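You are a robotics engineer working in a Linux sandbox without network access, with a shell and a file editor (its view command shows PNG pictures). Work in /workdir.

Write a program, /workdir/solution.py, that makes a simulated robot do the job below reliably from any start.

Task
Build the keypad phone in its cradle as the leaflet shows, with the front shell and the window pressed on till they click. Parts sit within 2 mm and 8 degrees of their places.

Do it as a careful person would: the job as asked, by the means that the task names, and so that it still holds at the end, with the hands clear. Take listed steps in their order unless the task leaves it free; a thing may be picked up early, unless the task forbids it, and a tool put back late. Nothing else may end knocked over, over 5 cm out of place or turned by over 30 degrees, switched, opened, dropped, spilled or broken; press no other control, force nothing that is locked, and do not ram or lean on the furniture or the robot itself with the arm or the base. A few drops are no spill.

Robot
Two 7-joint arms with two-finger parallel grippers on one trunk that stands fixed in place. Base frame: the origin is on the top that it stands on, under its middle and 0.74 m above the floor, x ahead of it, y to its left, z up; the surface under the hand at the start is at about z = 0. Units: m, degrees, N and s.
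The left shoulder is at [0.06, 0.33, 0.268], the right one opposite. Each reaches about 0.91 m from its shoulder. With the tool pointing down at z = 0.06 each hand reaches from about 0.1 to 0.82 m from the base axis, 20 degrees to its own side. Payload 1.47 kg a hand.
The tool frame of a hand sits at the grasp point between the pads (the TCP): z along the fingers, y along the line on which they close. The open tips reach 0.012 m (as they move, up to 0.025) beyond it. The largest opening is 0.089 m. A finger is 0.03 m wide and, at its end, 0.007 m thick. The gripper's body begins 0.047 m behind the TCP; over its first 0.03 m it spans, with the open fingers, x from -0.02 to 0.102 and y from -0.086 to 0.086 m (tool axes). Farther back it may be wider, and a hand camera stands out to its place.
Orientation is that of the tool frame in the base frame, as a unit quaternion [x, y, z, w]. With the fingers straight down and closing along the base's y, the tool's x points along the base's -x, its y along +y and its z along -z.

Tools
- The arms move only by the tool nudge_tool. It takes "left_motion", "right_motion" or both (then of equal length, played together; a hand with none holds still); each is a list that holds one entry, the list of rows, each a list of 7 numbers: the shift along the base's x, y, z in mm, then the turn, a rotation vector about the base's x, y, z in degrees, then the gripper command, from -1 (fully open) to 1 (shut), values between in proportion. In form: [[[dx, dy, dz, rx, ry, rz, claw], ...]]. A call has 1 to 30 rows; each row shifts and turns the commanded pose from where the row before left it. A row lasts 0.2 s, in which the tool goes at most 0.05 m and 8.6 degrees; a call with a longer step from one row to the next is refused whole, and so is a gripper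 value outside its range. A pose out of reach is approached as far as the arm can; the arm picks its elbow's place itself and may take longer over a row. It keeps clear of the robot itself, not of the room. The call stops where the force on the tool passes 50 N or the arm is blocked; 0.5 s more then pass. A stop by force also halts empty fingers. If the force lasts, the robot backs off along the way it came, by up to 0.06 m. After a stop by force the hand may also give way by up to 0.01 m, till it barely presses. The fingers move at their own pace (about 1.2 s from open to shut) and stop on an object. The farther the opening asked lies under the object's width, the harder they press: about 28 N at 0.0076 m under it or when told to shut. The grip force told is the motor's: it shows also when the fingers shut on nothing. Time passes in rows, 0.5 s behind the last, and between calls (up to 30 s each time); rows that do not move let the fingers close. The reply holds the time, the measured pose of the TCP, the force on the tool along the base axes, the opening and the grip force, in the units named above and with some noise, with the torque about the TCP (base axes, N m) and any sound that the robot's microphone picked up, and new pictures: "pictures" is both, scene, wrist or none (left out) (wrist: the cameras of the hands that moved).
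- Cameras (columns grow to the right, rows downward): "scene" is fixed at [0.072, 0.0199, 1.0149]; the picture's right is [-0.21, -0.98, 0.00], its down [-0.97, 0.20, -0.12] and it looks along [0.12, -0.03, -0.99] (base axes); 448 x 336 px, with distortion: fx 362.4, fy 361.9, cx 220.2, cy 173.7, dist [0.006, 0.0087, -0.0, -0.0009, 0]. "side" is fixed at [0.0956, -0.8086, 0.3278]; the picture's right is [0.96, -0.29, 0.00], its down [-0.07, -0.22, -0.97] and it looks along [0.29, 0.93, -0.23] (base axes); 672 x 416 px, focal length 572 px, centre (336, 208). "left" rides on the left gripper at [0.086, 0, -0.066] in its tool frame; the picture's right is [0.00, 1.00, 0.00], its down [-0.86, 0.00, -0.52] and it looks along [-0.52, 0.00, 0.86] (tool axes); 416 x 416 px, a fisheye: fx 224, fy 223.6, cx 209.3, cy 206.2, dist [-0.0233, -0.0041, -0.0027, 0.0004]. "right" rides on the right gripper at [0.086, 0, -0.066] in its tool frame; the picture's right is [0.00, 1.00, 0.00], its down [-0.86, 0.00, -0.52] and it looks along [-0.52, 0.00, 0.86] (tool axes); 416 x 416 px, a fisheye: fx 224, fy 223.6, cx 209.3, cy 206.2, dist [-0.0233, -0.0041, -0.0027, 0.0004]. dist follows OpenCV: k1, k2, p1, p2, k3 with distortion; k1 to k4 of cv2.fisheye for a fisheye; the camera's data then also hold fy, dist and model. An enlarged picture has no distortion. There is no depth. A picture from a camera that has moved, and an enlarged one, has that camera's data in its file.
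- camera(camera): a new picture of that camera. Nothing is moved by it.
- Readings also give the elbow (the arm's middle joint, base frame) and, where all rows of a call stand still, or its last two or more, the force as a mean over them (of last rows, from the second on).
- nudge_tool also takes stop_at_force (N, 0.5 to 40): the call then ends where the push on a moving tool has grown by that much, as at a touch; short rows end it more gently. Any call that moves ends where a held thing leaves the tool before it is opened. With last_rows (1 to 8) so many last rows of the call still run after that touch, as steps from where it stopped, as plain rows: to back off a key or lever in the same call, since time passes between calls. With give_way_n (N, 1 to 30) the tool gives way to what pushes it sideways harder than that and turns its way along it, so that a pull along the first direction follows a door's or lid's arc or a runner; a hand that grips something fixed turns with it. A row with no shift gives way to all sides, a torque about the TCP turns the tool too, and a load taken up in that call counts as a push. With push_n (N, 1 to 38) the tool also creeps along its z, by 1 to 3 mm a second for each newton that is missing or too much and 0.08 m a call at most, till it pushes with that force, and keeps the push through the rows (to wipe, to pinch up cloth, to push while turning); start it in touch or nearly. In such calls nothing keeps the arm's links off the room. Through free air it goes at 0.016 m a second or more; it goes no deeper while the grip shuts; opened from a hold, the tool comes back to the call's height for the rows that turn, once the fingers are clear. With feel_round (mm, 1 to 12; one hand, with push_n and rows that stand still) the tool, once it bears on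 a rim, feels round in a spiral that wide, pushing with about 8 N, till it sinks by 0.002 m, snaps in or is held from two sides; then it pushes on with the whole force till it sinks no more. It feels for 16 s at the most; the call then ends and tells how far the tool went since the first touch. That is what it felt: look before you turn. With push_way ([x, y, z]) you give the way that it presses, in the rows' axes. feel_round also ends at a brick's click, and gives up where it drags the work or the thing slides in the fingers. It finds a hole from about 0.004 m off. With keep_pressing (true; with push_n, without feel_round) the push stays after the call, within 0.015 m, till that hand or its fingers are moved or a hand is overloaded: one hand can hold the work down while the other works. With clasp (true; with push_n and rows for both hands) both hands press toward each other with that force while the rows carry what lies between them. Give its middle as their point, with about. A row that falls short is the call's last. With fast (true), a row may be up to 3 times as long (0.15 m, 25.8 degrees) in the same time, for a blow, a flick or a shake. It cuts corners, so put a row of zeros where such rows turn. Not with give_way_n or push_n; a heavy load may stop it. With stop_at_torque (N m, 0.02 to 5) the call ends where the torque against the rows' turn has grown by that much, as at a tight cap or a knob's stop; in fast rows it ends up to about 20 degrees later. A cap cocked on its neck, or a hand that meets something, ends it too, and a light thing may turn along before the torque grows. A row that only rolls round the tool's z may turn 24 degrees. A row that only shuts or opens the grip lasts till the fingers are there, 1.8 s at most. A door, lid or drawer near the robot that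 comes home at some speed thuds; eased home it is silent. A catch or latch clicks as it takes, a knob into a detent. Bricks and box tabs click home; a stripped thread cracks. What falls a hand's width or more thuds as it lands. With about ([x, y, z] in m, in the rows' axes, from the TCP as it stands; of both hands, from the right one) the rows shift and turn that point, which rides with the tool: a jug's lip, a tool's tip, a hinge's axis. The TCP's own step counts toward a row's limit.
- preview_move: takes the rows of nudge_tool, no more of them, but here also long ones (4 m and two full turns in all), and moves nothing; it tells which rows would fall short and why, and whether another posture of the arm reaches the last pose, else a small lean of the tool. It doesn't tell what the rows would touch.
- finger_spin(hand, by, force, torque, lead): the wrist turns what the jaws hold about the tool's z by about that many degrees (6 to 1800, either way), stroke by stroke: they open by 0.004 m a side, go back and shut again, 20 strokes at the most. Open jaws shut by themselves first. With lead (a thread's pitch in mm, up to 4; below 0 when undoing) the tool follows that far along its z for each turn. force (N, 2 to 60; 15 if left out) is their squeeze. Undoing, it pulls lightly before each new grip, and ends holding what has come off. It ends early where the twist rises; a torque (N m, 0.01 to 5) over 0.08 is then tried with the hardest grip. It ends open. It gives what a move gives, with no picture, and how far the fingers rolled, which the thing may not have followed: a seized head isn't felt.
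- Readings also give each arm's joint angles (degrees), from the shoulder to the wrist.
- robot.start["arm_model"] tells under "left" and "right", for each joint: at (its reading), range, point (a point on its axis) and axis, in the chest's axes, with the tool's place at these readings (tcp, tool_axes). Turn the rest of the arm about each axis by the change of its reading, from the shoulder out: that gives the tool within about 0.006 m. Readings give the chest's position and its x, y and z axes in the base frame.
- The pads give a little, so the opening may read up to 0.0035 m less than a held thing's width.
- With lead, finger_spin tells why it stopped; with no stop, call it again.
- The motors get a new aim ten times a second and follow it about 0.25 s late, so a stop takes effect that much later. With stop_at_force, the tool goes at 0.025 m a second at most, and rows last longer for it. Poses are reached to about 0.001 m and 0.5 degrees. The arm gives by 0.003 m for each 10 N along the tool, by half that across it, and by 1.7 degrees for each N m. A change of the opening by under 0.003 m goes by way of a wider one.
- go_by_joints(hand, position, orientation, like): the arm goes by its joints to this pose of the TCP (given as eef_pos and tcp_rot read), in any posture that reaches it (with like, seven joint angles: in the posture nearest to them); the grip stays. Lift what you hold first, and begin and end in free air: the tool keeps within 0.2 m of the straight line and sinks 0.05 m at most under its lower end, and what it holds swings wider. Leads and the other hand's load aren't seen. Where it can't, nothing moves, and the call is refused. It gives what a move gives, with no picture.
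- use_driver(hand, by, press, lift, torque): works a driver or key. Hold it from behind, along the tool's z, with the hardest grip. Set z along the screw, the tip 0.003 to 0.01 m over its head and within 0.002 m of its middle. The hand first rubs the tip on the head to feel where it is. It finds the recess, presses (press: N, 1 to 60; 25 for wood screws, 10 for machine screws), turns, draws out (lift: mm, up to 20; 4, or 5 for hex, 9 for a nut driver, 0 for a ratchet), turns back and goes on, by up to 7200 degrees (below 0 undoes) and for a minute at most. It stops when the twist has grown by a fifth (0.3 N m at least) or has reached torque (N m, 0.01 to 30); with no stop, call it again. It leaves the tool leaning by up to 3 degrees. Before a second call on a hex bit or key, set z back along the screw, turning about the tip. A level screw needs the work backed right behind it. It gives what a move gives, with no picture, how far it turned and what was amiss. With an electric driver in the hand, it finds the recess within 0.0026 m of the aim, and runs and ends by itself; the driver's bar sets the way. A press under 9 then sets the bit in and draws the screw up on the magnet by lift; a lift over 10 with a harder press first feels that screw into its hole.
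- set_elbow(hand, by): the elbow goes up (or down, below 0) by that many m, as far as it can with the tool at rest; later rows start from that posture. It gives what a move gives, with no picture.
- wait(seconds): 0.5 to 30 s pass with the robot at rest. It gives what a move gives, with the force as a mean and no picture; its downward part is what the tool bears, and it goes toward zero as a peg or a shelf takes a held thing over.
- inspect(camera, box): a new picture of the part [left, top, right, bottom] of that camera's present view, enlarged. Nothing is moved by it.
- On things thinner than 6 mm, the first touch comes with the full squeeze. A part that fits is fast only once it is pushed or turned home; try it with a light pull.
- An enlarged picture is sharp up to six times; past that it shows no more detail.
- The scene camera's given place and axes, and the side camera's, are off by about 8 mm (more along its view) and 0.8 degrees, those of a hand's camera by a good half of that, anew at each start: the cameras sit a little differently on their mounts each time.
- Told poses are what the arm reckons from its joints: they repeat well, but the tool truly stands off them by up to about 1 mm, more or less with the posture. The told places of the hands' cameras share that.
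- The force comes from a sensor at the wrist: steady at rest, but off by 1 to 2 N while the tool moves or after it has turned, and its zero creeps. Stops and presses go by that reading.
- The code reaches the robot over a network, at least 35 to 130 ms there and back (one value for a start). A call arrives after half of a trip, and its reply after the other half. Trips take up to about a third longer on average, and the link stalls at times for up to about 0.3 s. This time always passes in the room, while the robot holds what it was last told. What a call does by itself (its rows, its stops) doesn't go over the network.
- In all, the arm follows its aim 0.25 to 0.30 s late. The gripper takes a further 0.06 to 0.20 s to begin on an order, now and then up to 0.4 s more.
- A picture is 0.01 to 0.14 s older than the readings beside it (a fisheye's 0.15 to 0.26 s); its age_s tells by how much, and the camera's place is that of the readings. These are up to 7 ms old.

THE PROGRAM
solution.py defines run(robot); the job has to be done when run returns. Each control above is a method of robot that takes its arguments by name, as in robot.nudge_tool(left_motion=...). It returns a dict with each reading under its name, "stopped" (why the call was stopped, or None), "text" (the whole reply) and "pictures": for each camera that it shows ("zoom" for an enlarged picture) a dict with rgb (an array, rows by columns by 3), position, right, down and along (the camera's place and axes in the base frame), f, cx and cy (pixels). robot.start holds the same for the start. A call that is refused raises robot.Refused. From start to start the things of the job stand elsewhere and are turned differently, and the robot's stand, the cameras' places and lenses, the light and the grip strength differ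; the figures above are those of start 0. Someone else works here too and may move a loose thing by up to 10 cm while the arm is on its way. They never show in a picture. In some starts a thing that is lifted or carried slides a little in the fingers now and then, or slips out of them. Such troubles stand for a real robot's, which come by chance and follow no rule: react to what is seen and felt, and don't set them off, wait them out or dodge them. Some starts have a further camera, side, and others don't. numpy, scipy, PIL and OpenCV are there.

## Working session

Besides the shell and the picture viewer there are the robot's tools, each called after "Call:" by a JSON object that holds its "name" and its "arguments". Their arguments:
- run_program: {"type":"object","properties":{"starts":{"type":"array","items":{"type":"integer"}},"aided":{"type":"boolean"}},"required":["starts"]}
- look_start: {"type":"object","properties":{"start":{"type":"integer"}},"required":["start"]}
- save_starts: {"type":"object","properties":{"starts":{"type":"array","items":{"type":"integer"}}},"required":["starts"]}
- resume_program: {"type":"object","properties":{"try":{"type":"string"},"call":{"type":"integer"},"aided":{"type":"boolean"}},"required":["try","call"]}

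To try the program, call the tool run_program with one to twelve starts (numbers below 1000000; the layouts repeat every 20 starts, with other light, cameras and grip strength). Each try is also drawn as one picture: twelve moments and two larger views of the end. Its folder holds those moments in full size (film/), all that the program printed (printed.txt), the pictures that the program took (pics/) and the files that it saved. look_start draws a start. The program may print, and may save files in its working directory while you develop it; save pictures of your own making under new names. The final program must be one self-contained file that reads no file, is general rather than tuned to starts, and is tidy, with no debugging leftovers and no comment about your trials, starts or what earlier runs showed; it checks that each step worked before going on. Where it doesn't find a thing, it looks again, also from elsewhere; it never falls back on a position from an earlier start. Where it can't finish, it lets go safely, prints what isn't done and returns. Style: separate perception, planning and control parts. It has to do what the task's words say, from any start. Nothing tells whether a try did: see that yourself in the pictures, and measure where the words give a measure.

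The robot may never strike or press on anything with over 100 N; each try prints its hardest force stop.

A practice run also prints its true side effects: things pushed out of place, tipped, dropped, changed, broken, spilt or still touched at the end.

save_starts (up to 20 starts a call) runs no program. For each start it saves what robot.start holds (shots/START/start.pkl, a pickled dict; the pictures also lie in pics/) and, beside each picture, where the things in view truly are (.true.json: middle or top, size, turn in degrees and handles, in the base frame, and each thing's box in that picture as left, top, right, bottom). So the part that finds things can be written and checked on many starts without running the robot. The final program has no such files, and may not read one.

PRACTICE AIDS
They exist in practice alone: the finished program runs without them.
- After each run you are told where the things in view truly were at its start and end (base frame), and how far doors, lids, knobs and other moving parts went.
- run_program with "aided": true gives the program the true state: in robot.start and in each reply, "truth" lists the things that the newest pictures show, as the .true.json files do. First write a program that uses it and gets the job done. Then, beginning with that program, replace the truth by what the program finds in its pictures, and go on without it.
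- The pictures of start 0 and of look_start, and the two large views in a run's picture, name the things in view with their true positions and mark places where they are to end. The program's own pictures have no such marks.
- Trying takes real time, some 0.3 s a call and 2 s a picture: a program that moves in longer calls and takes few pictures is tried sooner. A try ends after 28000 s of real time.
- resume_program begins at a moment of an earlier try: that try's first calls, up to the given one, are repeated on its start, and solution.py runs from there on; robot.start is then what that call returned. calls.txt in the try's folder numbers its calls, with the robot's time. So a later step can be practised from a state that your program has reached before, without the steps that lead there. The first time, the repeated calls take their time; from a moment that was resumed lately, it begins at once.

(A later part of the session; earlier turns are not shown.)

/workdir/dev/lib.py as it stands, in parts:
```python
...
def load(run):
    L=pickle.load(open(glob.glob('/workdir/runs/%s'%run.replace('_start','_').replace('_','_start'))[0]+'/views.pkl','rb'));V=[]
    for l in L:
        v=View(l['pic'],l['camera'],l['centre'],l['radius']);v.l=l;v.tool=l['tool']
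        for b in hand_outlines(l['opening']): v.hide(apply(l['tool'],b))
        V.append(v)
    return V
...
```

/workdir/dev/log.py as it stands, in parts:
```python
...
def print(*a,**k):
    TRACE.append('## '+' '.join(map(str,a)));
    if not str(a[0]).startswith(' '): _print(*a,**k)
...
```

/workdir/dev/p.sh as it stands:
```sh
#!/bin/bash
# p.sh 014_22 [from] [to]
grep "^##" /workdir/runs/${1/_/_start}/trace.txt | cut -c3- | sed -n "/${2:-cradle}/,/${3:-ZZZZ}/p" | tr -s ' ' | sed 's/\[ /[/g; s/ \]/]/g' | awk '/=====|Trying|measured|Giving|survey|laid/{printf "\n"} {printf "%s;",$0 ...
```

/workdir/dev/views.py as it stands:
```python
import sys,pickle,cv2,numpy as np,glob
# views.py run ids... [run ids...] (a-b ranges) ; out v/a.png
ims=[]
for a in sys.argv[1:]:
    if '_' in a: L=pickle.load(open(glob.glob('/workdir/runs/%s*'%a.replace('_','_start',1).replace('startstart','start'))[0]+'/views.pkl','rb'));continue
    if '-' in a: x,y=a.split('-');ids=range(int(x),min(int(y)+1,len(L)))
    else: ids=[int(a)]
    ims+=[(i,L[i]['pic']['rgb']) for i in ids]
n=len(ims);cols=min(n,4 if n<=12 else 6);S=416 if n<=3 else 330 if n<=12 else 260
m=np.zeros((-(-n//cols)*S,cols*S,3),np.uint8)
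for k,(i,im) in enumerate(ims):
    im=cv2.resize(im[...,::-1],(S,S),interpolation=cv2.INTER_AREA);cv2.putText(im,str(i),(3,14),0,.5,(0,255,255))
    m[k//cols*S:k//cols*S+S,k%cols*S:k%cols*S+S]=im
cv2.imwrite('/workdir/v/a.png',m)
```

Call:
{"name": "run_program", "arguments": {"starts": [21,23,24,25,26,27,28,29,30,31,32,38], "aided": true}}

```text
start 21: the program ran to its end; ended at 1012 s after 682 calls; force stops 0; side effects: none; picture: runs/015_start21/film.png
truly, at the start (base frame, m): antenna block middle [0.277, 0.154, 0.008], turned -112.0 degrees; loudspeaker middle [0.303, -0.171, 0.003], turned 43.0 degrees; camera module middle [0.389, -0.054, 0.003], turned 100.0 degrees; vibration motor middle [0.32, 0.148, 0.008], turned -41.0 degrees; grey battery middle [0.188, 0.224, 0.003], turned 58.0 degrees; main board middle [0.389, 0.13, 0.013], turned -95.0 degrees; key mat middle [0.341, -0.337, 0.015], turned -97.0 degrees; small display middle [0.352, -0.253, 0.014], turned -97.0 degrees; front shell middle [0.47, -0.313, 0.011], turned -97.0 degrees; display window middle [0.414, -0.266, 0.013], turned -97.0 degrees; parts board middle [0.408, -0.306, 0.006], turned -97.0 degrees; leaflet middle [0.55, 0.04, 0.133], turned -91.0 degrees; parts board middle [0.341, 0.134, 0.006], turned -95.0 degrees; back shell middle [0.293, -0.08, 0.018], turned -90.0 degrees; connector bracket middle [0.365, -0.549, 0.007], turned -90.0 degrees; new battery middle [0.365, -0.617, 0.014], turned -90.0 degrees
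truly, at the end (base frame, m): antenna block middle [0.293, -0.03, 0.016], turned 90.0 degrees; loudspeaker middle [0.293, -0.104, 0.016], turned -91.0 degrees; grey battery middle [0.293, -0.065, 0.016], turned -90.0 degrees; main board middle [0.293, -0.08, 0.021], turned -90.0 degrees; key mat middle [0.293, -0.055, 0.024], turned -90.0 degrees; small display middle [0.293, -0.101, 0.023], turned -90.0 degrees; front shell middle [0.293, -0.08, 0.022], turned -90.0 degrees; display window middle [0.293, -0.102, 0.028], turned 90.0 degrees
Trying again: the camera module does not sit in its seat.
coax camera module [ -0.4  -1.6  -1.7 -12.8  -0.2   1.4]
Trying again: the camera module does not sit in its seat.
coax camera module [ -0.4  -1.2  -1.5 -12.6   0.1   2.6]
Trying again: the camera module does not sit in its seat.
coax camera module [ -0.7  -1.2  -1.9 -12.8  -0.    2.5]
laid down loudspeaker
laid down earpiece
The phone is built.
real 1712

start 23: the program ran to its end; ended at 819 s after 601 calls; force stops 0; side effects: none; picture: runs/015_start23/film.png
truly, at the start (base frame, m): antenna block middle [0.239, 0.449, 0.003], turned 32.0 degrees; loudspeaker middle [0.144, 0.179, 0.003], turned 101.0 degrees; vibration motor middle [0.174, 0.11, 0.003], turned -96.0 degrees; grey battery middle [0.187, 0.48, 0.003], turned -82.0 degrees; main board middle [0.292, 0.305, 0.013], turned -93.0 degrees; key mat middle [0.228, -0.124, 0.015], turned -98.0 degrees; small display middle [0.239, -0.039, 0.014], turned -98.0 degrees; earpiece middle [0.376, 0.069, 0.002], turned 161.0 degrees; front shell middle [0.357, -0.101, 0.011], turned -98.0 degrees; display window middle [0.302, -0.053, 0.013], turned -98.0 degrees; leaflet middle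 [0.531, 0.198, 0.133], turned -87.0 degrees; back shell middle [0.243, 0.12, 0.018], turned -90.0 degrees; parts board middle [0.244, 0.308, 0.006], turned -93.0 degrees; parts board middle [0.295, -0.093, 0.006], turned -98.0 degrees
truly, at the end (base frame, m): antenna block middle [0.243, 0.169, 0.016], turned -90.0 degrees; loudspeaker middle [0.243, 0.096, 0.016], turned -90.0 degrees; vibration motor middle [0.236, 0.076, 0.016], turned -90.0 degrees; grey battery middle [0.244, 0.135, 0.016], turned -90.0 degrees; main board middle [0.244, 0.12, 0.021], turned -90.0 degrees; key mat middle [0.244, 0.145, 0.024], turned -90.0 degrees; small display middle [0.244, 0.098, 0.023], turned -90.0 degrees; earpiece middle [0.244, 0.071, 0.023], turned -90.0 degrees; front shell middle [0.243, 0.12, 0.022], turned -90.0 degrees; display window middle [0.243, 0.098, 0.028], turned 90.0 degrees
Trying again: the battery does not sit in its seat.
coax battery [-1.3  0.3 -1.4  0.1  3.   1.4]
The phone is built.
real 1480

start 24: the program crashed; ended at 770 s after 676 calls; force stops 1, the hardest at 50 N; side effects: none; picture: runs/015_start24/film.png
truly, at the start (base frame, m): antenna block middle [0.061, 0.129, 0.003], turned 145.0 degrees; loudspeaker middle [0.2, 0.303, 0.003], turned -45.0 degrees; camera module middle [0.213, 0.193, 0.003], turned 42.0 degrees; vibration motor middle [0.249, 0.349, 0.003], turned -50.0 degrees; grey battery middle [0.331, 0.245, 0.008], turned 98.0 degrees; main board middle [0.432, 0.241, 0.013], turned -91.0 degrees; key mat middle [0.294, -0.24, 0.015], turned -100.0 degrees; small display middle [0.309, -0.156, 0.014], turned -100.0 degrees; front shell middle [0.424, -0.223, 0.011], turned -100.0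 degrees; display window middle [0.371, -0.172, 0.013], turned -100.0 degrees; parts board middle [0.384, 0.242, 0.006], turned -91.0 degrees; parts board middle [0.362, -0.211, 0.006], turned -100.0 degrees; leaflet middle [0.593, 0.01, 0.133], turned -91.0 degrees; back shell middle [0.293, 0.02, 0.018], turned -90.0 degrees; connector bracket middle [0.365, -0.449, 0.007], turned -90.0 degrees
truly, at the end (base frame, m): antenna block middle [0.061, 0.129, 0.003], turned 145.0 degrees; loudspeaker middle [0.232, 0.261, 0.003], turned 132.0 degrees; camera module middle [0.301, -0.023, 0.016], turned -90.0 degrees; vibration motor middle [0.286, -0.024, 0.016], turned 89.0 degrees; grey battery middle [0.331, 0.245, 0.008], turned 98.0 degrees; main board middle [0.428, 0.278, 0.013], turned -91.0 degrees; key mat middle [0.294, -0.24, 0.015], turned -100.0 degrees; small display middle [0.309, -0.156, 0.014], turned -100.0 degrees; front shell middle [0.424, -0.223, 0.011], turned -100.0 degrees; display window middle [0.371, -0.172, 0.013], turned -100.0 degrees
Trying again: go_by_joints was refused: it found no way there; nothing moved.
Trying again: the loudspeaker slipped out of the fingers.
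laid down main board
laid down main board
real 1572
Traceback (most recent call last):
  File "solution.py", line 1696, in run
    try: _run(robot)
         ~~~~^^^^^^^
  File "solution.py", line 1616, in run
    builder.build()
    ~~~~~~~~~~~~~^^
  File "solution.py", line 1610, in build
    self.install(model)
    ~~~~~~~~~~~~^^^^^^^
  File "solution.py", line 1643, in g
    r=f(self,*a,**k)
  File "solution.py", line 1567, in install
    self.find(model)
    ~~~~~~~~~^^^^^^^
  File "solution.py", line 1554, in find
    self.persist(self.shift_on_stand, cover, side)
    ~~~~~~~~~~~~^^^^^^^^^^^^^^^^^^^^^^^^^^^^^^^^^^
  File "solution.py", line 1596, in persist
    return step(*arguments)
  File "solution.py", line 1542, in shift_on_stand
    hand, grasp = self.plan(model)
                  ~~~~~~~~~^^^^^^^
  File "solution.py", line 1643, in g
    r=f(self,*a,**k)
  File "solution.py", line 1390, in plan
    options = sorted(grasps(model, T, bench.things(bench.active, without=model), bench.seat(bench.active, model)), key=cost)
                                                                                 ~~~~~~~~~~^^^^^^^^^^^^^^^^^^^^^
  File "solution.py", line 1186, in seat
    seat = hand.phone @ self.built[base] @ pose(place)
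                        ~~~~~~~~~~^^^^^^
KeyError: <<run_path>.Model object at 0x7f7a861368b0>

start 25: the program ran to its end; ended at 767 s after 545 calls; force stops 0; side effects: none; picture: runs/015_start25/film.png
truly, at the start (base frame, m): antenna block middle [0.252, 0.237, 0.008], turned 3.0 degrees; loudspeaker middle [0.298, 0.182, 0.007], turned -154.0 degrees; camera module middle [0.195, 0.271, 0.008], turned -169.0 degrees; vibration motor middle [0.143, 0.05, 0.003], turned 168.0 degrees; grey battery middle [0.379, -0.018, 0.003], turned -160.0 degrees; main board middle [0.316, 0.287, 0.013], turned -64.0 degrees; key mat middle [0.304, -0.297, 0.015], turned -58.0 degrees; small display middle [0.259, -0.225, 0.014], turned -58.0 degrees; earpiece middle [0.153, 0.021, 0.002], turned -67.0 degrees; front shell middle [0.389, -0.197, 0.011], turned -58.0 degrees; display window middle [0.316, -0.195, 0.013], turned -58.0 degrees; parts board middle [0.272, 0.266, 0.006], turned -64.0 degrees; back shell middle [0.293, 0.02, 0.018], turned -90.0 degrees; leaflet middle [0.611, -0.035, 0.133], turned -83.0 degrees; parts board middle [0.335, -0.23, 0.006], turned -58.0 degrees; connector bracket middle [0.365, -0.449, 0.007], turned -90.0 degrees
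truly, at the end (base frame, m): antenna block middle [0.293, 0.069, 0.016], turned -90.0 degrees; loudspeaker middle [0.293, -0.004, 0.016], turned -90.0 degrees; camera module middle [0.3, -0.024, 0.016], turned 90.0 degrees; vibration motor middle [0.285, -0.024, 0.016], turned -91.0 degrees; grey battery middle [0.293, 0.035, 0.016], turned -90.0 degrees; main board middle [0.293, 0.02, 0.021], turned -90.0 degrees; key mat middle [0.293, 0.045, 0.024], turned -90.0 degrees; small display middle [0.293, -0.001, 0.023], turned -90.0 degrees; earpiece middle [0.293, -0.029, 0.023], turned 90.0 degrees; front shell middle [0.293, 0.02, 0.022], turned -90.0 degrees; display window middle [0.293, -0.002, 0.028], turned 90.0 degrees
The phone is built.
real 1509

start 26: the program ran to its end; ended at 938 s after 696 calls; force stops 0; side effects: none; picture: runs/015_start26/film.png
truly, at the start (base frame, m): antenna block middle [0.344, 0.078, 0.003], turned 51.0 degrees; loudspeaker middle [0.269, 0.337, 0.008], turned -36.0 degrees; camera module middle [0.297, 0.199, 0.008], turned 165.0 degrees; vibration motor middle [0.372, 0.019, 0.003], turned 51.0 degrees; grey battery middle [0.178, -0.004, 0.003], turned 87.0 degrees; main board middle [0.321, 0.266, 0.013], turned -73.0 degrees; key mat middle [0.149, -0.205, 0.015], turned -103.0 degrees; small display middle [0.168, -0.122, 0.014], turned -103.0 degrees; earpiece middle [0.21, -0.085, 0.005], turned 3.0 degrees; front shell middle [0.28, -0.193, 0.011], turned -103.0 degrees; display window middle [0.229, -0.141, 0.013], turned -103.0 degrees; leaflet middle [0.571, -0.02, 0.133], turned -96.0 degrees; parts board middle [0.275, 0.252, 0.006], turned -73.0 degrees; back shell middle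 [0.293, 0.02, 0.018], turned -90.0 degrees; parts board middle [0.218, -0.18, 0.006], turned -103.0 degrees; connector bracket middle [0.365, -0.449, 0.007], turned -90.0 degrees
truly, at the end (base frame, m): antenna block middle [0.293, 0.069, 0.016], turned -90.0 degrees; loudspeaker middle [0.293, -0.004, 0.016], turned 91.0 degrees; grey battery middle [0.293, 0.035, 0.016], turned -90.0 degrees; main board middle [0.293, 0.02, 0.021], turned -90.0 degrees; key mat middle [0.293, 0.046, 0.024], turned -90.0 degrees; small display middle [0.294, -0.001, 0.023], turned -90.0 degrees; earpiece middle [0.294, -0.028, 0.023], turned -90.0 degrees; front shell middle [0.293, 0.02, 0.022], turned -90.0 degrees; display window middle [0.293, -0.002, 0.028], turned 90.0 degrees
Trying again: the fingers did not get hold of the earpiece.
Trying again: the fingers did not get hold of the earpiece.
Trying again: go_by_joints was refused: it found no way there; nothing moved.
The phone is built.
real 1732

start 27: the program crashed; ended at 641 s after 543 calls; force stops 0; side effects: none; picture: runs/015_start27/film.png
truly, at the start (base frame, m): antenna block middle [0.108, 0.02, 0.003], turned 41.0 degrees; loudspeaker middle [0.337, 0.207, 0.008], turned 124.0 degrees; camera module middle [0.333, 0.309, 0.003], turned 33.0 degrees; vibration motor middle [0.135, 0.198, 0.003], turned 31.0 degrees; grey battery middle [0.377, -0.082, 0.003], turned 136.0 degrees; main board middle [0.348, 0.14, 0.013], turned -91.0 degrees; key mat middle [0.25, -0.391, 0.015], turned -65.0 degrees; small display middle [0.214, -0.314, 0.014], turned -65.0 degrees; earpiece middle [0.174, -0.059, 0.002], turned -46.0 degrees; front shell middle [0.346, -0.303,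 0.011], turned -65.0 degrees; display window middle [0.274, -0.292, 0.013], turned -65.0 degrees; parts board middle [0.289, -0.329, 0.006], turned -65.0 degrees; leaflet middle [0.559, -0.121, 0.133], turned -89.0 degrees; connector bracket middle [0.315, -0.549, 0.007], turned -90.0 degrees; parts board middle [0.3, 0.141, 0.006], turned -91.0 degrees; back shell middle [0.243, -0.08, 0.018], turned -90.0 degrees
truly, at the end (base frame, m): antenna block middle [0.108, 0.02, 0.003], turned 41.0 degrees; loudspeaker middle [0.337, 0.207, 0.008], turned 124.0 degrees; camera module middle [0.251, -0.124, 0.016], turned -90.0 degrees; vibration motor middle [0.138, 0.2, 0.003], turned 32.0 degrees; grey battery middle [0.377, -0.082, 0.003], turned 136.0 degrees; main board middle [0.344, 0.177, 0.013], turned -92.0 degrees; key mat middle [0.25, -0.391, 0.015], turned -65.0 degrees; small display middle [0.214, -0.314, 0.014], turned -65.0 degrees; earpiece middle [0.174, -0.059, 0.002], turned -46.0 degrees; front shell middle [0.346, -0.303, 0.011], turned -65.0 degrees; display window middle [0.274, -0.292, 0.013], turned -65.0 degrees
Trying again: the fingers did not get hold of the vibration motor.
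laid down main board
laid down main board
real 1396
Traceback (most recent call last):
  File "solution.py", line 1696, in run
    try: _run(robot)
         ~~~~^^^^^^^
  File "solution.py", line 1616, in run
    builder.build()
    ~~~~~~~~~~~~~^^
  File "solution.py", line 1610, in build
    self.install(model)
    ~~~~~~~~~~~~^^^^^^^
  File "solution.py", line 1643, in g
    r=f(self,*a,**k)
  File "solution.py", line 1567, in install
    self.find(model)
    ~~~~~~~~~^^^^^^^
  File "solution.py", line 1554, in find
    self.persist(self.shift_on_stand, cover, side)
    ~~~~~~~~~~~~^^^^^^^^^^^^^^^^^^^^^^^^^^^^^^^^^^
  File "solution.py", line 1596, in persist
    return step(*arguments)
  File "solution.py", line 1542, in shift_on_stand
    hand, grasp = self.plan(model)
                  ~~~~~~~~~^^^^^^^
  File "solution.py", line 1643, in g
    r=f(self,*a,**k)
  File "solution.py", line 1390, in plan
    options = sorted(grasps(model, T, bench.things(bench.active, without=model), bench.seat(bench.active, model)), key=cost)
                                                                                 ~~~~~~~~~~^^^^^^^^^^^^^^^^^^^^^
  File "solution.py", line 1186, in seat
    seat = hand.phone @ self.built[base] @ pose(place)
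                        ~~~~~~~~~~^^^^^^
KeyError: <<run_path>.Model object at 0x7f615014a8b0>

start 28: the program ran to its end; ended at 1125 s after 875 calls; force stops 1, the hardest at 50 N; side effects: none; picture: runs/015_start28/film.png
truly, at the start (base frame, m): antenna block middle [0.194, 0.1, 0.003], turned -20.0 degrees; loudspeaker middle [0.248, 0.158, 0.003], turned -1.0 degrees; camera module middle [0.422, 0.085, 0.003], turned -170.0 degrees; vibration motor middle [0.447, -0.064, 0.003], turned 135.0 degrees; grey battery middle [0.249, 0.227, 0.006], turned -83.0 degrees; main board middle [0.359, 0.36, 0.013], turned -75.0 degrees; key mat middle [0.247, -0.133, 0.015], turned -82.0 degrees; small display middle [0.236, -0.049, 0.014], turned -82.0 degrees; earpiece middle [0.445, 0.201, 0.002], turned 117.0 degrees; front shell middle [0.366, -0.077, 0.011], turned -82.0 degrees; display window middle [0.3, -0.045, 0.013], turned -82.0 degrees; parts board middle [0.303, -0.085, 0.006], turned -82.0 degrees; parts board middle [0.312, 0.348, 0.006], turned -75.0 degrees; leaflet middle [0.605, 0.073, 0.133], turned -93.0 degrees; back shell middle [0.293, 0.12, 0.018], turned -90.0 degrees; connector bracket middle [0.365, -0.349, 0.007], turned -90.0 degrees
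truly, at the end (base frame, m): antenna block middle [0.316, 0.169, 0.019], turned 89.0 degrees; loudspeaker middle [0.315, 0.096, 0.019], turned -91.0 degrees; camera module middle [0.323, 0.076, 0.02], turned 89.0 degrees; vibration motor middle [0.308, 0.076, 0.018], turned -91.0 degrees; grey battery middle [0.312, 0.136, 0.02], turned -96.0 degrees; main board middle [0.359, 0.36, 0.013], turned -75.0 degrees; key mat middle [0.247, -0.133, 0.015], turned -82.0 degrees; small display middle [0.236, -0.049, 0.014], turned -82.0 degrees; earpiece middle [0.445, 0.201, 0.002], turned 117.0 degrees; front shell middle [0.366, -0.077, 0.011], turned -82.0 degrees; display window middle [0.3, -0.045, 0.013], turned -82.0 degrees
Trying again: the battery is not where it was expected.
laid down battery
laid down battery
Trying again: the fingers did not get hold of the battery.
laid down battery
laid down battery
laid down battery
laid down battery
laid down battery
laid down battery
laid down battery
laid down battery
laid down battery
laid down battery
Giving up: the battery would not go in.
Not done: battery, main board, earpiece, display, key mat, front shell, display window.
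real 1891

start 29: the program ran to its end; ended at 795 s after 544 calls; force stops 1, the hardest at 50 N; side effects: none; picture: runs/015_start29/film.png
truly, at the start (base frame, m): antenna block middle [0.249, 0.241, 0.008], turned -64.0 degrees; loudspeaker middle [0.159, 0.253, 0.003], turned -51.0 degrees; camera module middle [0.326, 0.257, 0.008], turned 23.0 degrees; vibration motor middle [0.315, -0.074, 0.003], turned -94.0 degrees; grey battery middle [0.337, 0.035, 0.003], turned -142.0 degrees; main board middle [0.321, 0.175, 0.013], turned -90.0 degrees; key mat middle [0.174, -0.248, 0.015], turned -92.0 degrees; small display middle [0.177, -0.163, 0.014], turned -92.0 degrees; earpiece middle [0.346, -0.038, 0.002], turned -24.0 degrees; front shell middle [0.3, -0.213, 0.011], turned -92.0 degrees; display window middle [0.241, -0.171, 0.013], turned -92.0 degrees; leaflet middle [0.513, -0.084, 0.133], turned -89.0 degrees; parts board middle [0.273, 0.175, 0.006], turned -90.0 degrees; back shell middle [0.243, -0.03, 0.018], turned -90.0 degrees; parts board middle [0.238, -0.21, 0.006], turned -92.0 degrees
truly, at the end (base frame, m): antenna block middle [0.243, 0.019, 0.016], turned 90.0 degrees; loudspeaker middle [0.243, -0.054, 0.016], turned 90.0 degrees; camera module middle [0.251, -0.074, 0.016], turned -88.0 degrees; vibration motor middle [0.236, -0.074, 0.016], turned 90.0 degrees; grey battery middle [0.243, -0.015, 0.016], turned -91.0 degrees; main board middle [0.244, -0.031, 0.021], turned -90.0 degrees; key mat middle [0.244, -0.006, 0.024], turned -90.0 degrees; small display middle [0.243, -0.052, 0.023], turned -90.0 degrees; earpiece middle [0.243, -0.079, 0.023], turned 89.0 degrees; front shell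 middle [0.243, -0.03, 0.022], turned -90.0 degrees; display window middle [0.243, -0.052, 0.028], turned 89.0 degrees
The phone is built.
real 1541

start 30: the program ran to its end; ended at 842 s after 631 calls; force stops 0; side effects: none; picture: runs/015_start30/film.png
truly, at the start (base frame, m): antenna block middle [0.461, 0.199, 0.003], turned 1.0 degrees; loudspeaker middle [0.112, 0.098, 0.003], turned -54.0 degrees; camera module middle [0.41, -0.036, 0.003], turned 19.0 degrees; vibration motor middle [0.416, 0.075, 0.003], turned -123.0 degrees; grey battery middle [0.149, 0.223, 0.003], turned 131.0 degrees; main board middle [0.381, 0.212, 0.013], turned -82.0 degrees; key mat middle [0.13, -0.188, 0.015], turned -105.0 degrees; small display middle [0.151, -0.106, 0.014], turned -105.0 degrees; earpiece middle [0.297, -0.342, 0.002], turned 126.0 degrees; front shell middle [0.261, -0.181, 0.011], turned -105.0 degrees; display window middle [0.212, -0.127, 0.013], turned -105.0 degrees; leaflet middle [0.6, 0.114, 0.133], turned -93.0 degrees; back shell middle [0.293, 0.02, 0.018], turned -90.0 degrees; parts board middle [0.334, 0.206, 0.006], turned -82.0 degrees; parts board middle [0.2, -0.165, 0.006], turned -105.0 degrees; connector bracket middle [0.365, -0.449, 0.007], turned -90.0 degrees
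truly, at the end (base frame, m): antenna block middle [0.294, 0.069, 0.016], turned -91.0 degrees; loudspeaker middle [0.293, -0.003, 0.016], turned 90.0 degrees; camera module middle [0.301, -0.024, 0.016], turned -89.0 degrees; vibration motor middle [0.286, -0.024, 0.016], turned 90.0 degrees; grey battery middle [0.294, 0.035, 0.016], turned -90.0 degrees; main board middle [0.293, 0.02, 0.021], turned -90.0 degrees; key mat middle [0.13, -0.188, 0.015], turned -105.0 degrees; small display middle [0.293, -0.001, 0.023], turned -90.0 degrees; earpiece middle [0.293, -0.029, 0.023], turned -90.0 degrees; front shell middle [0.261, -0.181, 0.011], turned -105.0 degrees; display window middle [0.212, -0.127, 0.013], turned -105.0 degrees
Trying again: the loudspeaker does not sit in its seat.
coax loudspeaker [-0.6 -1.3 -1.8 -7.5 -0.1  2. ]
Trying again: the battery does not sit in its seat.
coax battery [-0.1 -2.2 -0.8  0.   0.  -0.3]
Giving up: the key mat is nowhere to be seen.
Not done: key mat, front shell, display window.
real 1547

start 31: the program ran to its end; ended at 968 s after 718 calls; force stops 0; side effects: none; picture: runs/015_start31/film.png
truly, at the start (base frame, m): antenna block middle [0.099, 0.022, 0.003], turned -28.0 degrees; loudspeaker middle [0.12, 0.082, 0.003], turned 147.0 degrees; camera module middle [0.188, -0.121, 0.003], turned -64.0 degrees; vibration motor middle [0.294, 0.101, 0.008], turned -151.0 degrees; grey battery middle [0.353, -0.068, 0.003], turned 171.0 degrees; main board middle [0.325, 0.171, 0.013], turned -67.0 degrees; key mat middle [0.224, -0.352, 0.015], turned -89.0 degrees; small display middle [0.222, -0.267, 0.014], turned -89.0 degrees; earpiece middle [0.102, -0.197, 0.002], turned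 117.0 degrees; front shell middle [0.355, -0.286, 0.011], turned 95.0 degrees; display window middle [0.286, -0.27, 0.013], turned -89.0 degrees; leaflet middle [0.526, -0.104, 0.133], turned -93.0 degrees; back shell middle [0.243, -0.08, 0.018], turned -90.0 degrees; connector bracket middle [0.315, -0.549, 0.007], turned -90.0 degrees; parts board middle [0.28, 0.152, 0.006], turned -67.0 degrees; new battery middle [0.315, -0.617, 0.014], turned -90.0 degrees
truly, at the end (base frame, m): antenna block middle [0.243, -0.031, 0.016], turned 90.0 degrees; loudspeaker middle [0.243, -0.105, 0.016], turned -90.0 degrees; camera module middle [0.251, -0.124, 0.016], turned 179.0 degrees; vibration motor middle [0.235, -0.124, 0.016], turned 90.0 degrees; grey battery middle [0.243, -0.065, 0.016], turned -90.0 degrees; main board middle [0.243, -0.08, 0.021], turned -90.0 degrees; key mat middle [0.243, -0.055, 0.024], turned -90.0 degrees; small display middle [0.242, -0.101, 0.023], turned -90.0 degrees; earpiece middle [0.242, -0.129, 0.023], turned -91.0 degrees; front shell middle [0.243, -0.08, 0.022], turned -90.0 degrees; display window middle [0.243, -0.102, 0.028], turned 89.0 degrees
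laid down antenna block
Trying again: go_by_joints was refused: it found no way there; nothing moved.
Trying again: the left arm has no clear way.
The phone is built.
real 1705

start 32: the program ran to its end; ended at 977 s after 685 calls; force stops 0; side effects: none; picture: runs/015_start32/film.png
truly, at the start (base frame, m): antenna block middle [0.239, -0.016, 0.003], turned -169.0 degrees; loudspeaker middle [0.525, 0.15, 0.003], turned 36.0 degrees; camera module middle [0.233, -0.063, 0.003], turned -150.0 degrees; vibration motor middle [0.34, -0.004, 0.003], turned 19.0 degrees; grey battery middle [0.295, 0.267, 0.006], turned 63.0 degrees; main board middle [0.327, 0.133, 0.013], turned -117.0 degrees; key mat middle [0.246, -0.334, 0.015], turned -85.0 degrees; small display middle [0.239, -0.249, 0.014], turned -85.0 degrees; earpiece middle [0.332, -0.168, 0.002], turned 101.0 degrees; front shell middle [0.367, -0.284, 0.011], turned -85.0 degrees; display window middle [0.303, -0.249, 0.013], turned -85.0 degrees; leaflet middle [0.561, -0.161, 0.133], turned -83.0 degrees; back shell middle [0.293, -0.08, 0.018], turned -90.0 degrees; parts board middle [0.304, -0.289, 0.006], turned -85.0 degrees; parts board middle [0.284, 0.155, 0.006], turned -117.0 degrees; connector bracket middle [0.365, -0.549, 0.007], turned -90.0 degrees
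truly, at the end (base frame, m): antenna block middle [0.293, -0.031, 0.016], turned 90.0 degrees; loudspeaker middle [0.293, -0.105, 0.016], turned -90.0 degrees; camera module middle [0.301, -0.124, 0.016], turned 90.0 degrees; vibration motor middle [0.286, -0.124, 0.016], turned -90.0 degrees; grey battery middle [0.293, -0.066, 0.016], turned -90.0 degrees; main board middle [0.293, -0.081, 0.021], turned -90.0 degrees; key mat middle [0.293, -0.056, 0.024], turned -90.0 degrees; small display middle [0.293, -0.103, 0.023], turned -90.0 degrees; earpiece middle [0.294, -0.129, 0.023], turned -91.0 degrees; front shell middle [0.293, -0.08, 0.022], turned -90.0 degrees; display window middle [0.293, -0.102, 0.028], turned 90.0 degrees
Trying again: something is in the fingers' way beside the antenna block.
Trying again: something is in the fingers' way beside the antenna block.
laid down antenna block
Trying again: the earpiece is not where it was expected.
Trying again: the fingers did not get hold of the earpiece.
The phone is built.
real 1718

start 38: the program crashed; ended at 620 s after 537 calls; force stops 0; side effects: none; picture: runs/015_start38/film.png
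truly, at the start (base frame, m): loudspeaker middle [0.221, 0.096, 0.003], turned 63.0 degrees; grey battery middle [0.377, -0.016, 0.003], turned -116.0 degrees; main board middle [0.278, 0.24, 0.013], turned -100.0 degrees; key mat middle [0.193, -0.26, 0.015], turned -88.0 degrees; small display middle [0.191, -0.175, 0.014], turned -88.0 degrees; front shell middle [0.317, -0.217, 0.011], turned -88.0 degrees; display window middle [0.255, -0.178, 0.013], turned -88.0 degrees; leaflet middle [0.58, 0.122, 0.133], turned -93.0 degrees; parts board middle [0.254, -0.218, 0.006], turned -88.0 degrees; back shell middle [0.293, 0.02, 0.018], turned -90.0 degrees; parts board middle [0.231, 0.249, 0.006], turned -100.0 degrees; connector bracket middle [0.365, -0.449, 0.007], turned -90.0 degrees
truly, at the end (base frame, m): loudspeaker middle [0.221, 0.096, 0.003], turned 63.0 degrees; camera module middle [0.3, -0.047, 0.02], turned 86.0 degrees; vibration motor middle [0.285, -0.046, 0.02], turned -89.0 degrees; grey battery middle [0.377, -0.016, 0.003], turned -116.0 degrees; main board middle [0.28, 0.278, 0.013], turned -100.0 degrees; key mat middle [0.193, -0.26, 0.015], turned -88.0 degrees; small display middle [0.191, -0.175, 0.014], turned -88.0 degrees; front shell middle [0.317, -0.217, 0.011], turned -88.0 degrees; display window middle [0.255, -0.178, 0.013], turned -88.0 degrees
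Trying again: the vibration motor is not where it was expected.
laid down main board
laid down main board
real 1347
Traceback (most recent call last):
  File "solution.py", line 1696, in run
    try: _run(robot)
         ~~~~^^^^^^^
  File "solution.py", line 1616, in run
    builder.build()
    ~~~~~~~~~~~~~^^
  File "solution.py", line 1610, in build
    self.install(model)
    ~~~~~~~~~~~~^^^^^^^
  File "solution.py", line 1643, in g
    r=f(self,*a,**k)
  File "solution.py", line 1567, in install
    self.find(model)
    ~~~~~~~~~^^^^^^^
  File "solution.py", line 1554, in find
    self.persist(self.shift_on_stand, cover, side)
    ~~~~~~~~~~~~^^^^^^^^^^^^^^^^^^^^^^^^^^^^^^^^^^
  File "solution.py", line 1596, in persist
    return step(*arguments)
  File "solution.py", line 1542, in shift_on_stand
    hand, grasp = self.plan(model)
                  ~~~~~~~~~^^^^^^^
  File "solution.py", line 1643, in g
    r=f(self,*a,**k)
  File "solution.py", line 1390, in plan
    options = sorted(grasps(model, T, bench.things(bench.active, without=model), bench.seat(bench.active, model)), key=cost)
                                                                                 ~~~~~~~~~~^^^^^^^^^^^^^^^^^^^^^
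  File "solution.py", line 1186, in seat
    seat = hand.phone @ self.built[base] @ pose(place)
                        ~~~~~~~~~~^^^^^^
KeyError: <<run_path>.Model object at 0x7f5bc4d3a8b0>
```

```bash
cd /workdir; sed -n '/= vibration/,/not where/p' runs/015_start38/trace.txt | cut -c1-200 | tail -22; W=700 dev/p.sh 015_38 "not where" | head -5;  sed -n '/= battery/,/not where/p' runs/015_start28/trace.txt | cut -c1-200 | tail -22; grep -h -B3 -A2 "passe[sd] 50\|50 N\|over" runs/015_start2[489]/trace.txt | cut -c1-200 | head -30
```

```text
##    plan left cost 5.5 w13 bite 3.8 drop 3.7 off 1 tilt 8 0
206 l nudge [0. 0. 0.]  pos [371.4 180.1  74.7] F [0.1, -0.2, -0.3] open 19.6/19.0 g0  
211 l go_by [0 0 0]  pos [371.6 184.5  62.9] F [0.2, 0.1, -0.3] open 19.6/19.0 g0  
##    v55 confirm 1.00 [ 0.  -0.3  0.7]
214 l nudge [ -0.    0.5 -30. ] {'stop_at_force': 3} pos [370.9 185.6  32.9] F [0.0, 0.5, 0.4] open 19.6/19.0 g0  
216 l nudge [ 0.  -0.9 -6.4] {'stop_at_force': 3} pos [370.9 184.6  27.2] F [0.2, -0.3, 0.8] open 19.6/19.0 g0  
##    feel False [-0.1  0.2  0.6]
218 l nudge [0. 0. 0.]  pos [370.9 184.6  27.4] F [0.1, -0.4, 1.3] open 12.8/10.5 g5  
219 l nudge [0. 0. 0.]  pos [370.9 184.6  27.4] F [0.2, -0.3, 0.3] open 12.8/7.0 g15  
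##    grip 12.8 15N 
221 l nudge [ 0.   0.  35.6]  pos [371.5 184.7  62.2] F [0.2, -0.2, 0.0] open 12.8/7.0 g15  
223 l go_by [0 0 0]  pos [288.7 -25.   62.6] F [-0.9, -1.2, -1.2] open 12.8/7.0 g15  
##    v56 in hand 0.95 [-0.2  0.  -0.  -0.  -0.   0.3] TRUE 286,-24,38 y-90 t0 exp [285.3 -24.6  38.8]
##    v57 seat 0.91 [0.4 0.1 0. ]
226 l nudge [  0.2   0.1 -17.1] {'stop_at_force': 3} pos [289.2 -24.5  45.3] F [0.2, 0.1, 0.2] open 12.8/7.0 g15  
226 l nudge [-0.3  0.3  0.4] {'stop_at_force': 4} pos [289.2 -24.4  46.7] F [-0.3, 0.2, 0.0] open 12.8/7.0 g15  
227 l nudge [-0.3  0.2 -0.5] {'stop_at_force': 4} pos [288.7 -24.1  45.7] F [0.0, -0.1, -0.1] open 12.8/7.0 g15  
229 l nudge [ 0.  0. -4.] {'stop_at_force': 3} pos [288.7 -24.   43. ] F [0.1, -0.1, 1.5] open 12.8/7.0 g15  
##    feel False [-0.1  0.1  1.1]
230 l nudge [0. 0. 0.]  pos [288.7 -24.   42.4] F [0.5, 0.3, 1.4] open 17.2/17.0 g0  
232 l nudge [ 0.   0.  20.6]  pos [288.3 -23.8  62.4] F [-0.1, 0.5, -0.5] open 17.2/17.0 g0  
## Trying again: the vibration motor is not where it was expected.

 Trying again: the vibration motor is not where it was expected.;
 v59 measured vibration motor left 0.00 NONE near [285. -24. 14.] TRUE 285,-46,20 y-89 t2;
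 v70 measured vibration motor left 0.00 NONE near [337. -129. 5.] TRUE 285,-46,20 y-89 t2;
 v71 measured vibration motor left 0.00 NONE near [308. -156. 5.] TRUE 285,-46,20 y-89 t2;
##    plan right cost 4.0 w34 bite 3.8 drop 2.3 off -5 tilt 8 0
426 r nudge [0. 0. 0.]  pos [195.6 255.1  79.2] F [-1.4, -0.9, -2.4] open 40.0/40.0 g0  
429 r go_by [0 0 0]  pos [289.6   0.1  73.6] F [0.6, -0.4, 0.1] open 40.0/40.0 g0  
432 r go_by [0 0 0]  pos [198.4 256.2  63.8] F [0.3, -0.3, 0.4] open 40.0/40.0 g0  
##    v90 confirm 0.93 [-0.3  0.1 -0.1]
436 r nudge [ -0.7  -0.7 -29.5] {'stop_at_force': 3} pos [196.9 256.1  33.5] F [-0.2, 0.3, -0.3] open 40.0/40.0 g0  
438 r nudge [ 0.4  0.8 -6.4] {'stop_at_force': 3} pos [196.7 256.2  27.3] F [0.1, -0.2, 0.1] open 40.0/40.0 g0  
##    feel False [-0.2 -0.5  0.2]
440 r nudge [0. 0. 0.]  pos [196.7 256.2  27.4] F [0.1, -0.1, 0.4] open 33.8/31.5 g7  
441 r nudge [0. 0. 0.]  pos [196.7 256.2  27.4] F [0.0, -0.2, 0.2] open 33.8/28.0 g16  
##    grip 33.8 16N 
443 r nudge [ 0.   0.  35.6]  pos [196.9 256.5  62.6] F [0.0, -0.1, -0.4] open 33.8/28.0 g16  
444 r go_by [0 0 0]  pos [292.9 137.5  62.7] F [-0.2, -0.1, -0.1] open 33.8/28.0 g16  
##    v91 in hand 0.89 [ 0.1 -0.1  0.  -0.  -0.5  0. ] TRUE 293,136,38 y-90 t0 exp [292.8 135.7  38.7]
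##    v92 seat 0.62 [ 0.2 -0.1 -0. ]
447 r nudge [  0.3  -0.5 -18.2] {'stop_at_force': 3} pos [293.7 137.2  45.3] F [-0.3, 0.0, -0.1] open 33.8/28.0 g16  
448 r nudge [-0.1 -0.2 -0.4] {'stop_at_force': 4} pos [293.8 137.   44.9] F [-0.2, -0.2, -0.1] open 33.8/28.0 g16  
450 r nudge [ 0.  0. -4.] {'stop_at_force': 3} pos [293.8 137.2  42.1] F [-0.4, 0.2, 0.3] open 33.8/28.0 g16 stopped in row 5 (right hand): the force on the tool changed by as much as  
##    feel True [0.2 0.3 1.3]
452 r nudge [0. 0. 0.]  pos [293.3 137.2  42.4] F [-1.3, 0.2, 0.9] open 38.2/38.0 g0  
453 r nudge [ 0.   0.  20.6]  pos [294.1 136.3  63.3] F [0.0, 0.1, -0.6] open 38.2/38.0 g0  
## Trying again: the battery is not where it was expected.
```

```bash
cd /workdir && python3 dev/views.py 015_38 56-59 015_28 91-94; python3 - <<'E'
import pickle
for r,ids in (('38',(57,58,59)),('28',(92,93,94))):
    L=pickle.load(open(f'/workdir/runs/015_start{r}/views.pkl','rb'))
    for i in ids: o=L[i]['truth']['back shell'];print(r,i,o['centre'],o['yaw'],o['tilt'])
E
grep -h "stopped" runs/015_start2[489]/trace.txt | grep -v "changed by as much" | cut -c1-220
```

```text
38 57 [0.293, 0.02, 0.018] -90.0 0
38 58 [0.293, 0.019, 0.028] -90.0 10
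38 59 [0.293, -0.002, 0.02] -91.0 2
28 92 [0.293, 0.12, 0.018] -90.0 0
28 93 [0.294, 0.12, 0.039] -90.0 2
28 94 [0.308, 0.12, 0.02] -92.0 5
243 r nudge [0. 0. 0.]  pos [285.3 -23.7  45. ] F [-0.1, 0.3, 0.5] open 10.0/10.4 g0 stopped in row 2 (right hand): the force on the tool passed its limit at 50 
315 r go_by [0 0 0]  pos [294.1  13.8  65.3] F [0.1, 0.0, -0.3] open 16.5/16.0 g0 stopped (right hand): the held thing left the tool; the commanded pose is n 
252 l nudge [0. 0. 0.]  pos [285.9  76.2  45.5] F [0.3, -0.4, 0.3] open 10.1/10.4 g0 stopped in row 3 (left hand): the force on the tool passed its limit at 50  
577 r nudge [0. 0. 0.]  pos [304.1 136.2  45.1] F [-0.7, -0.1, 1.3] open 27.7/28.0 g0 stopped in row 2 (right hand): the held thing left the tool; the commanded  
250 r nudge [ 0.  0. -4.] {'stop_at_force': 3} pos [235.4 -73.9  43.9] F [0.1, 0.1, 0.4] open 6.4/0.4 g23 stopped in row 5 (right hand): the force on the tool passed its limit at 50 
```

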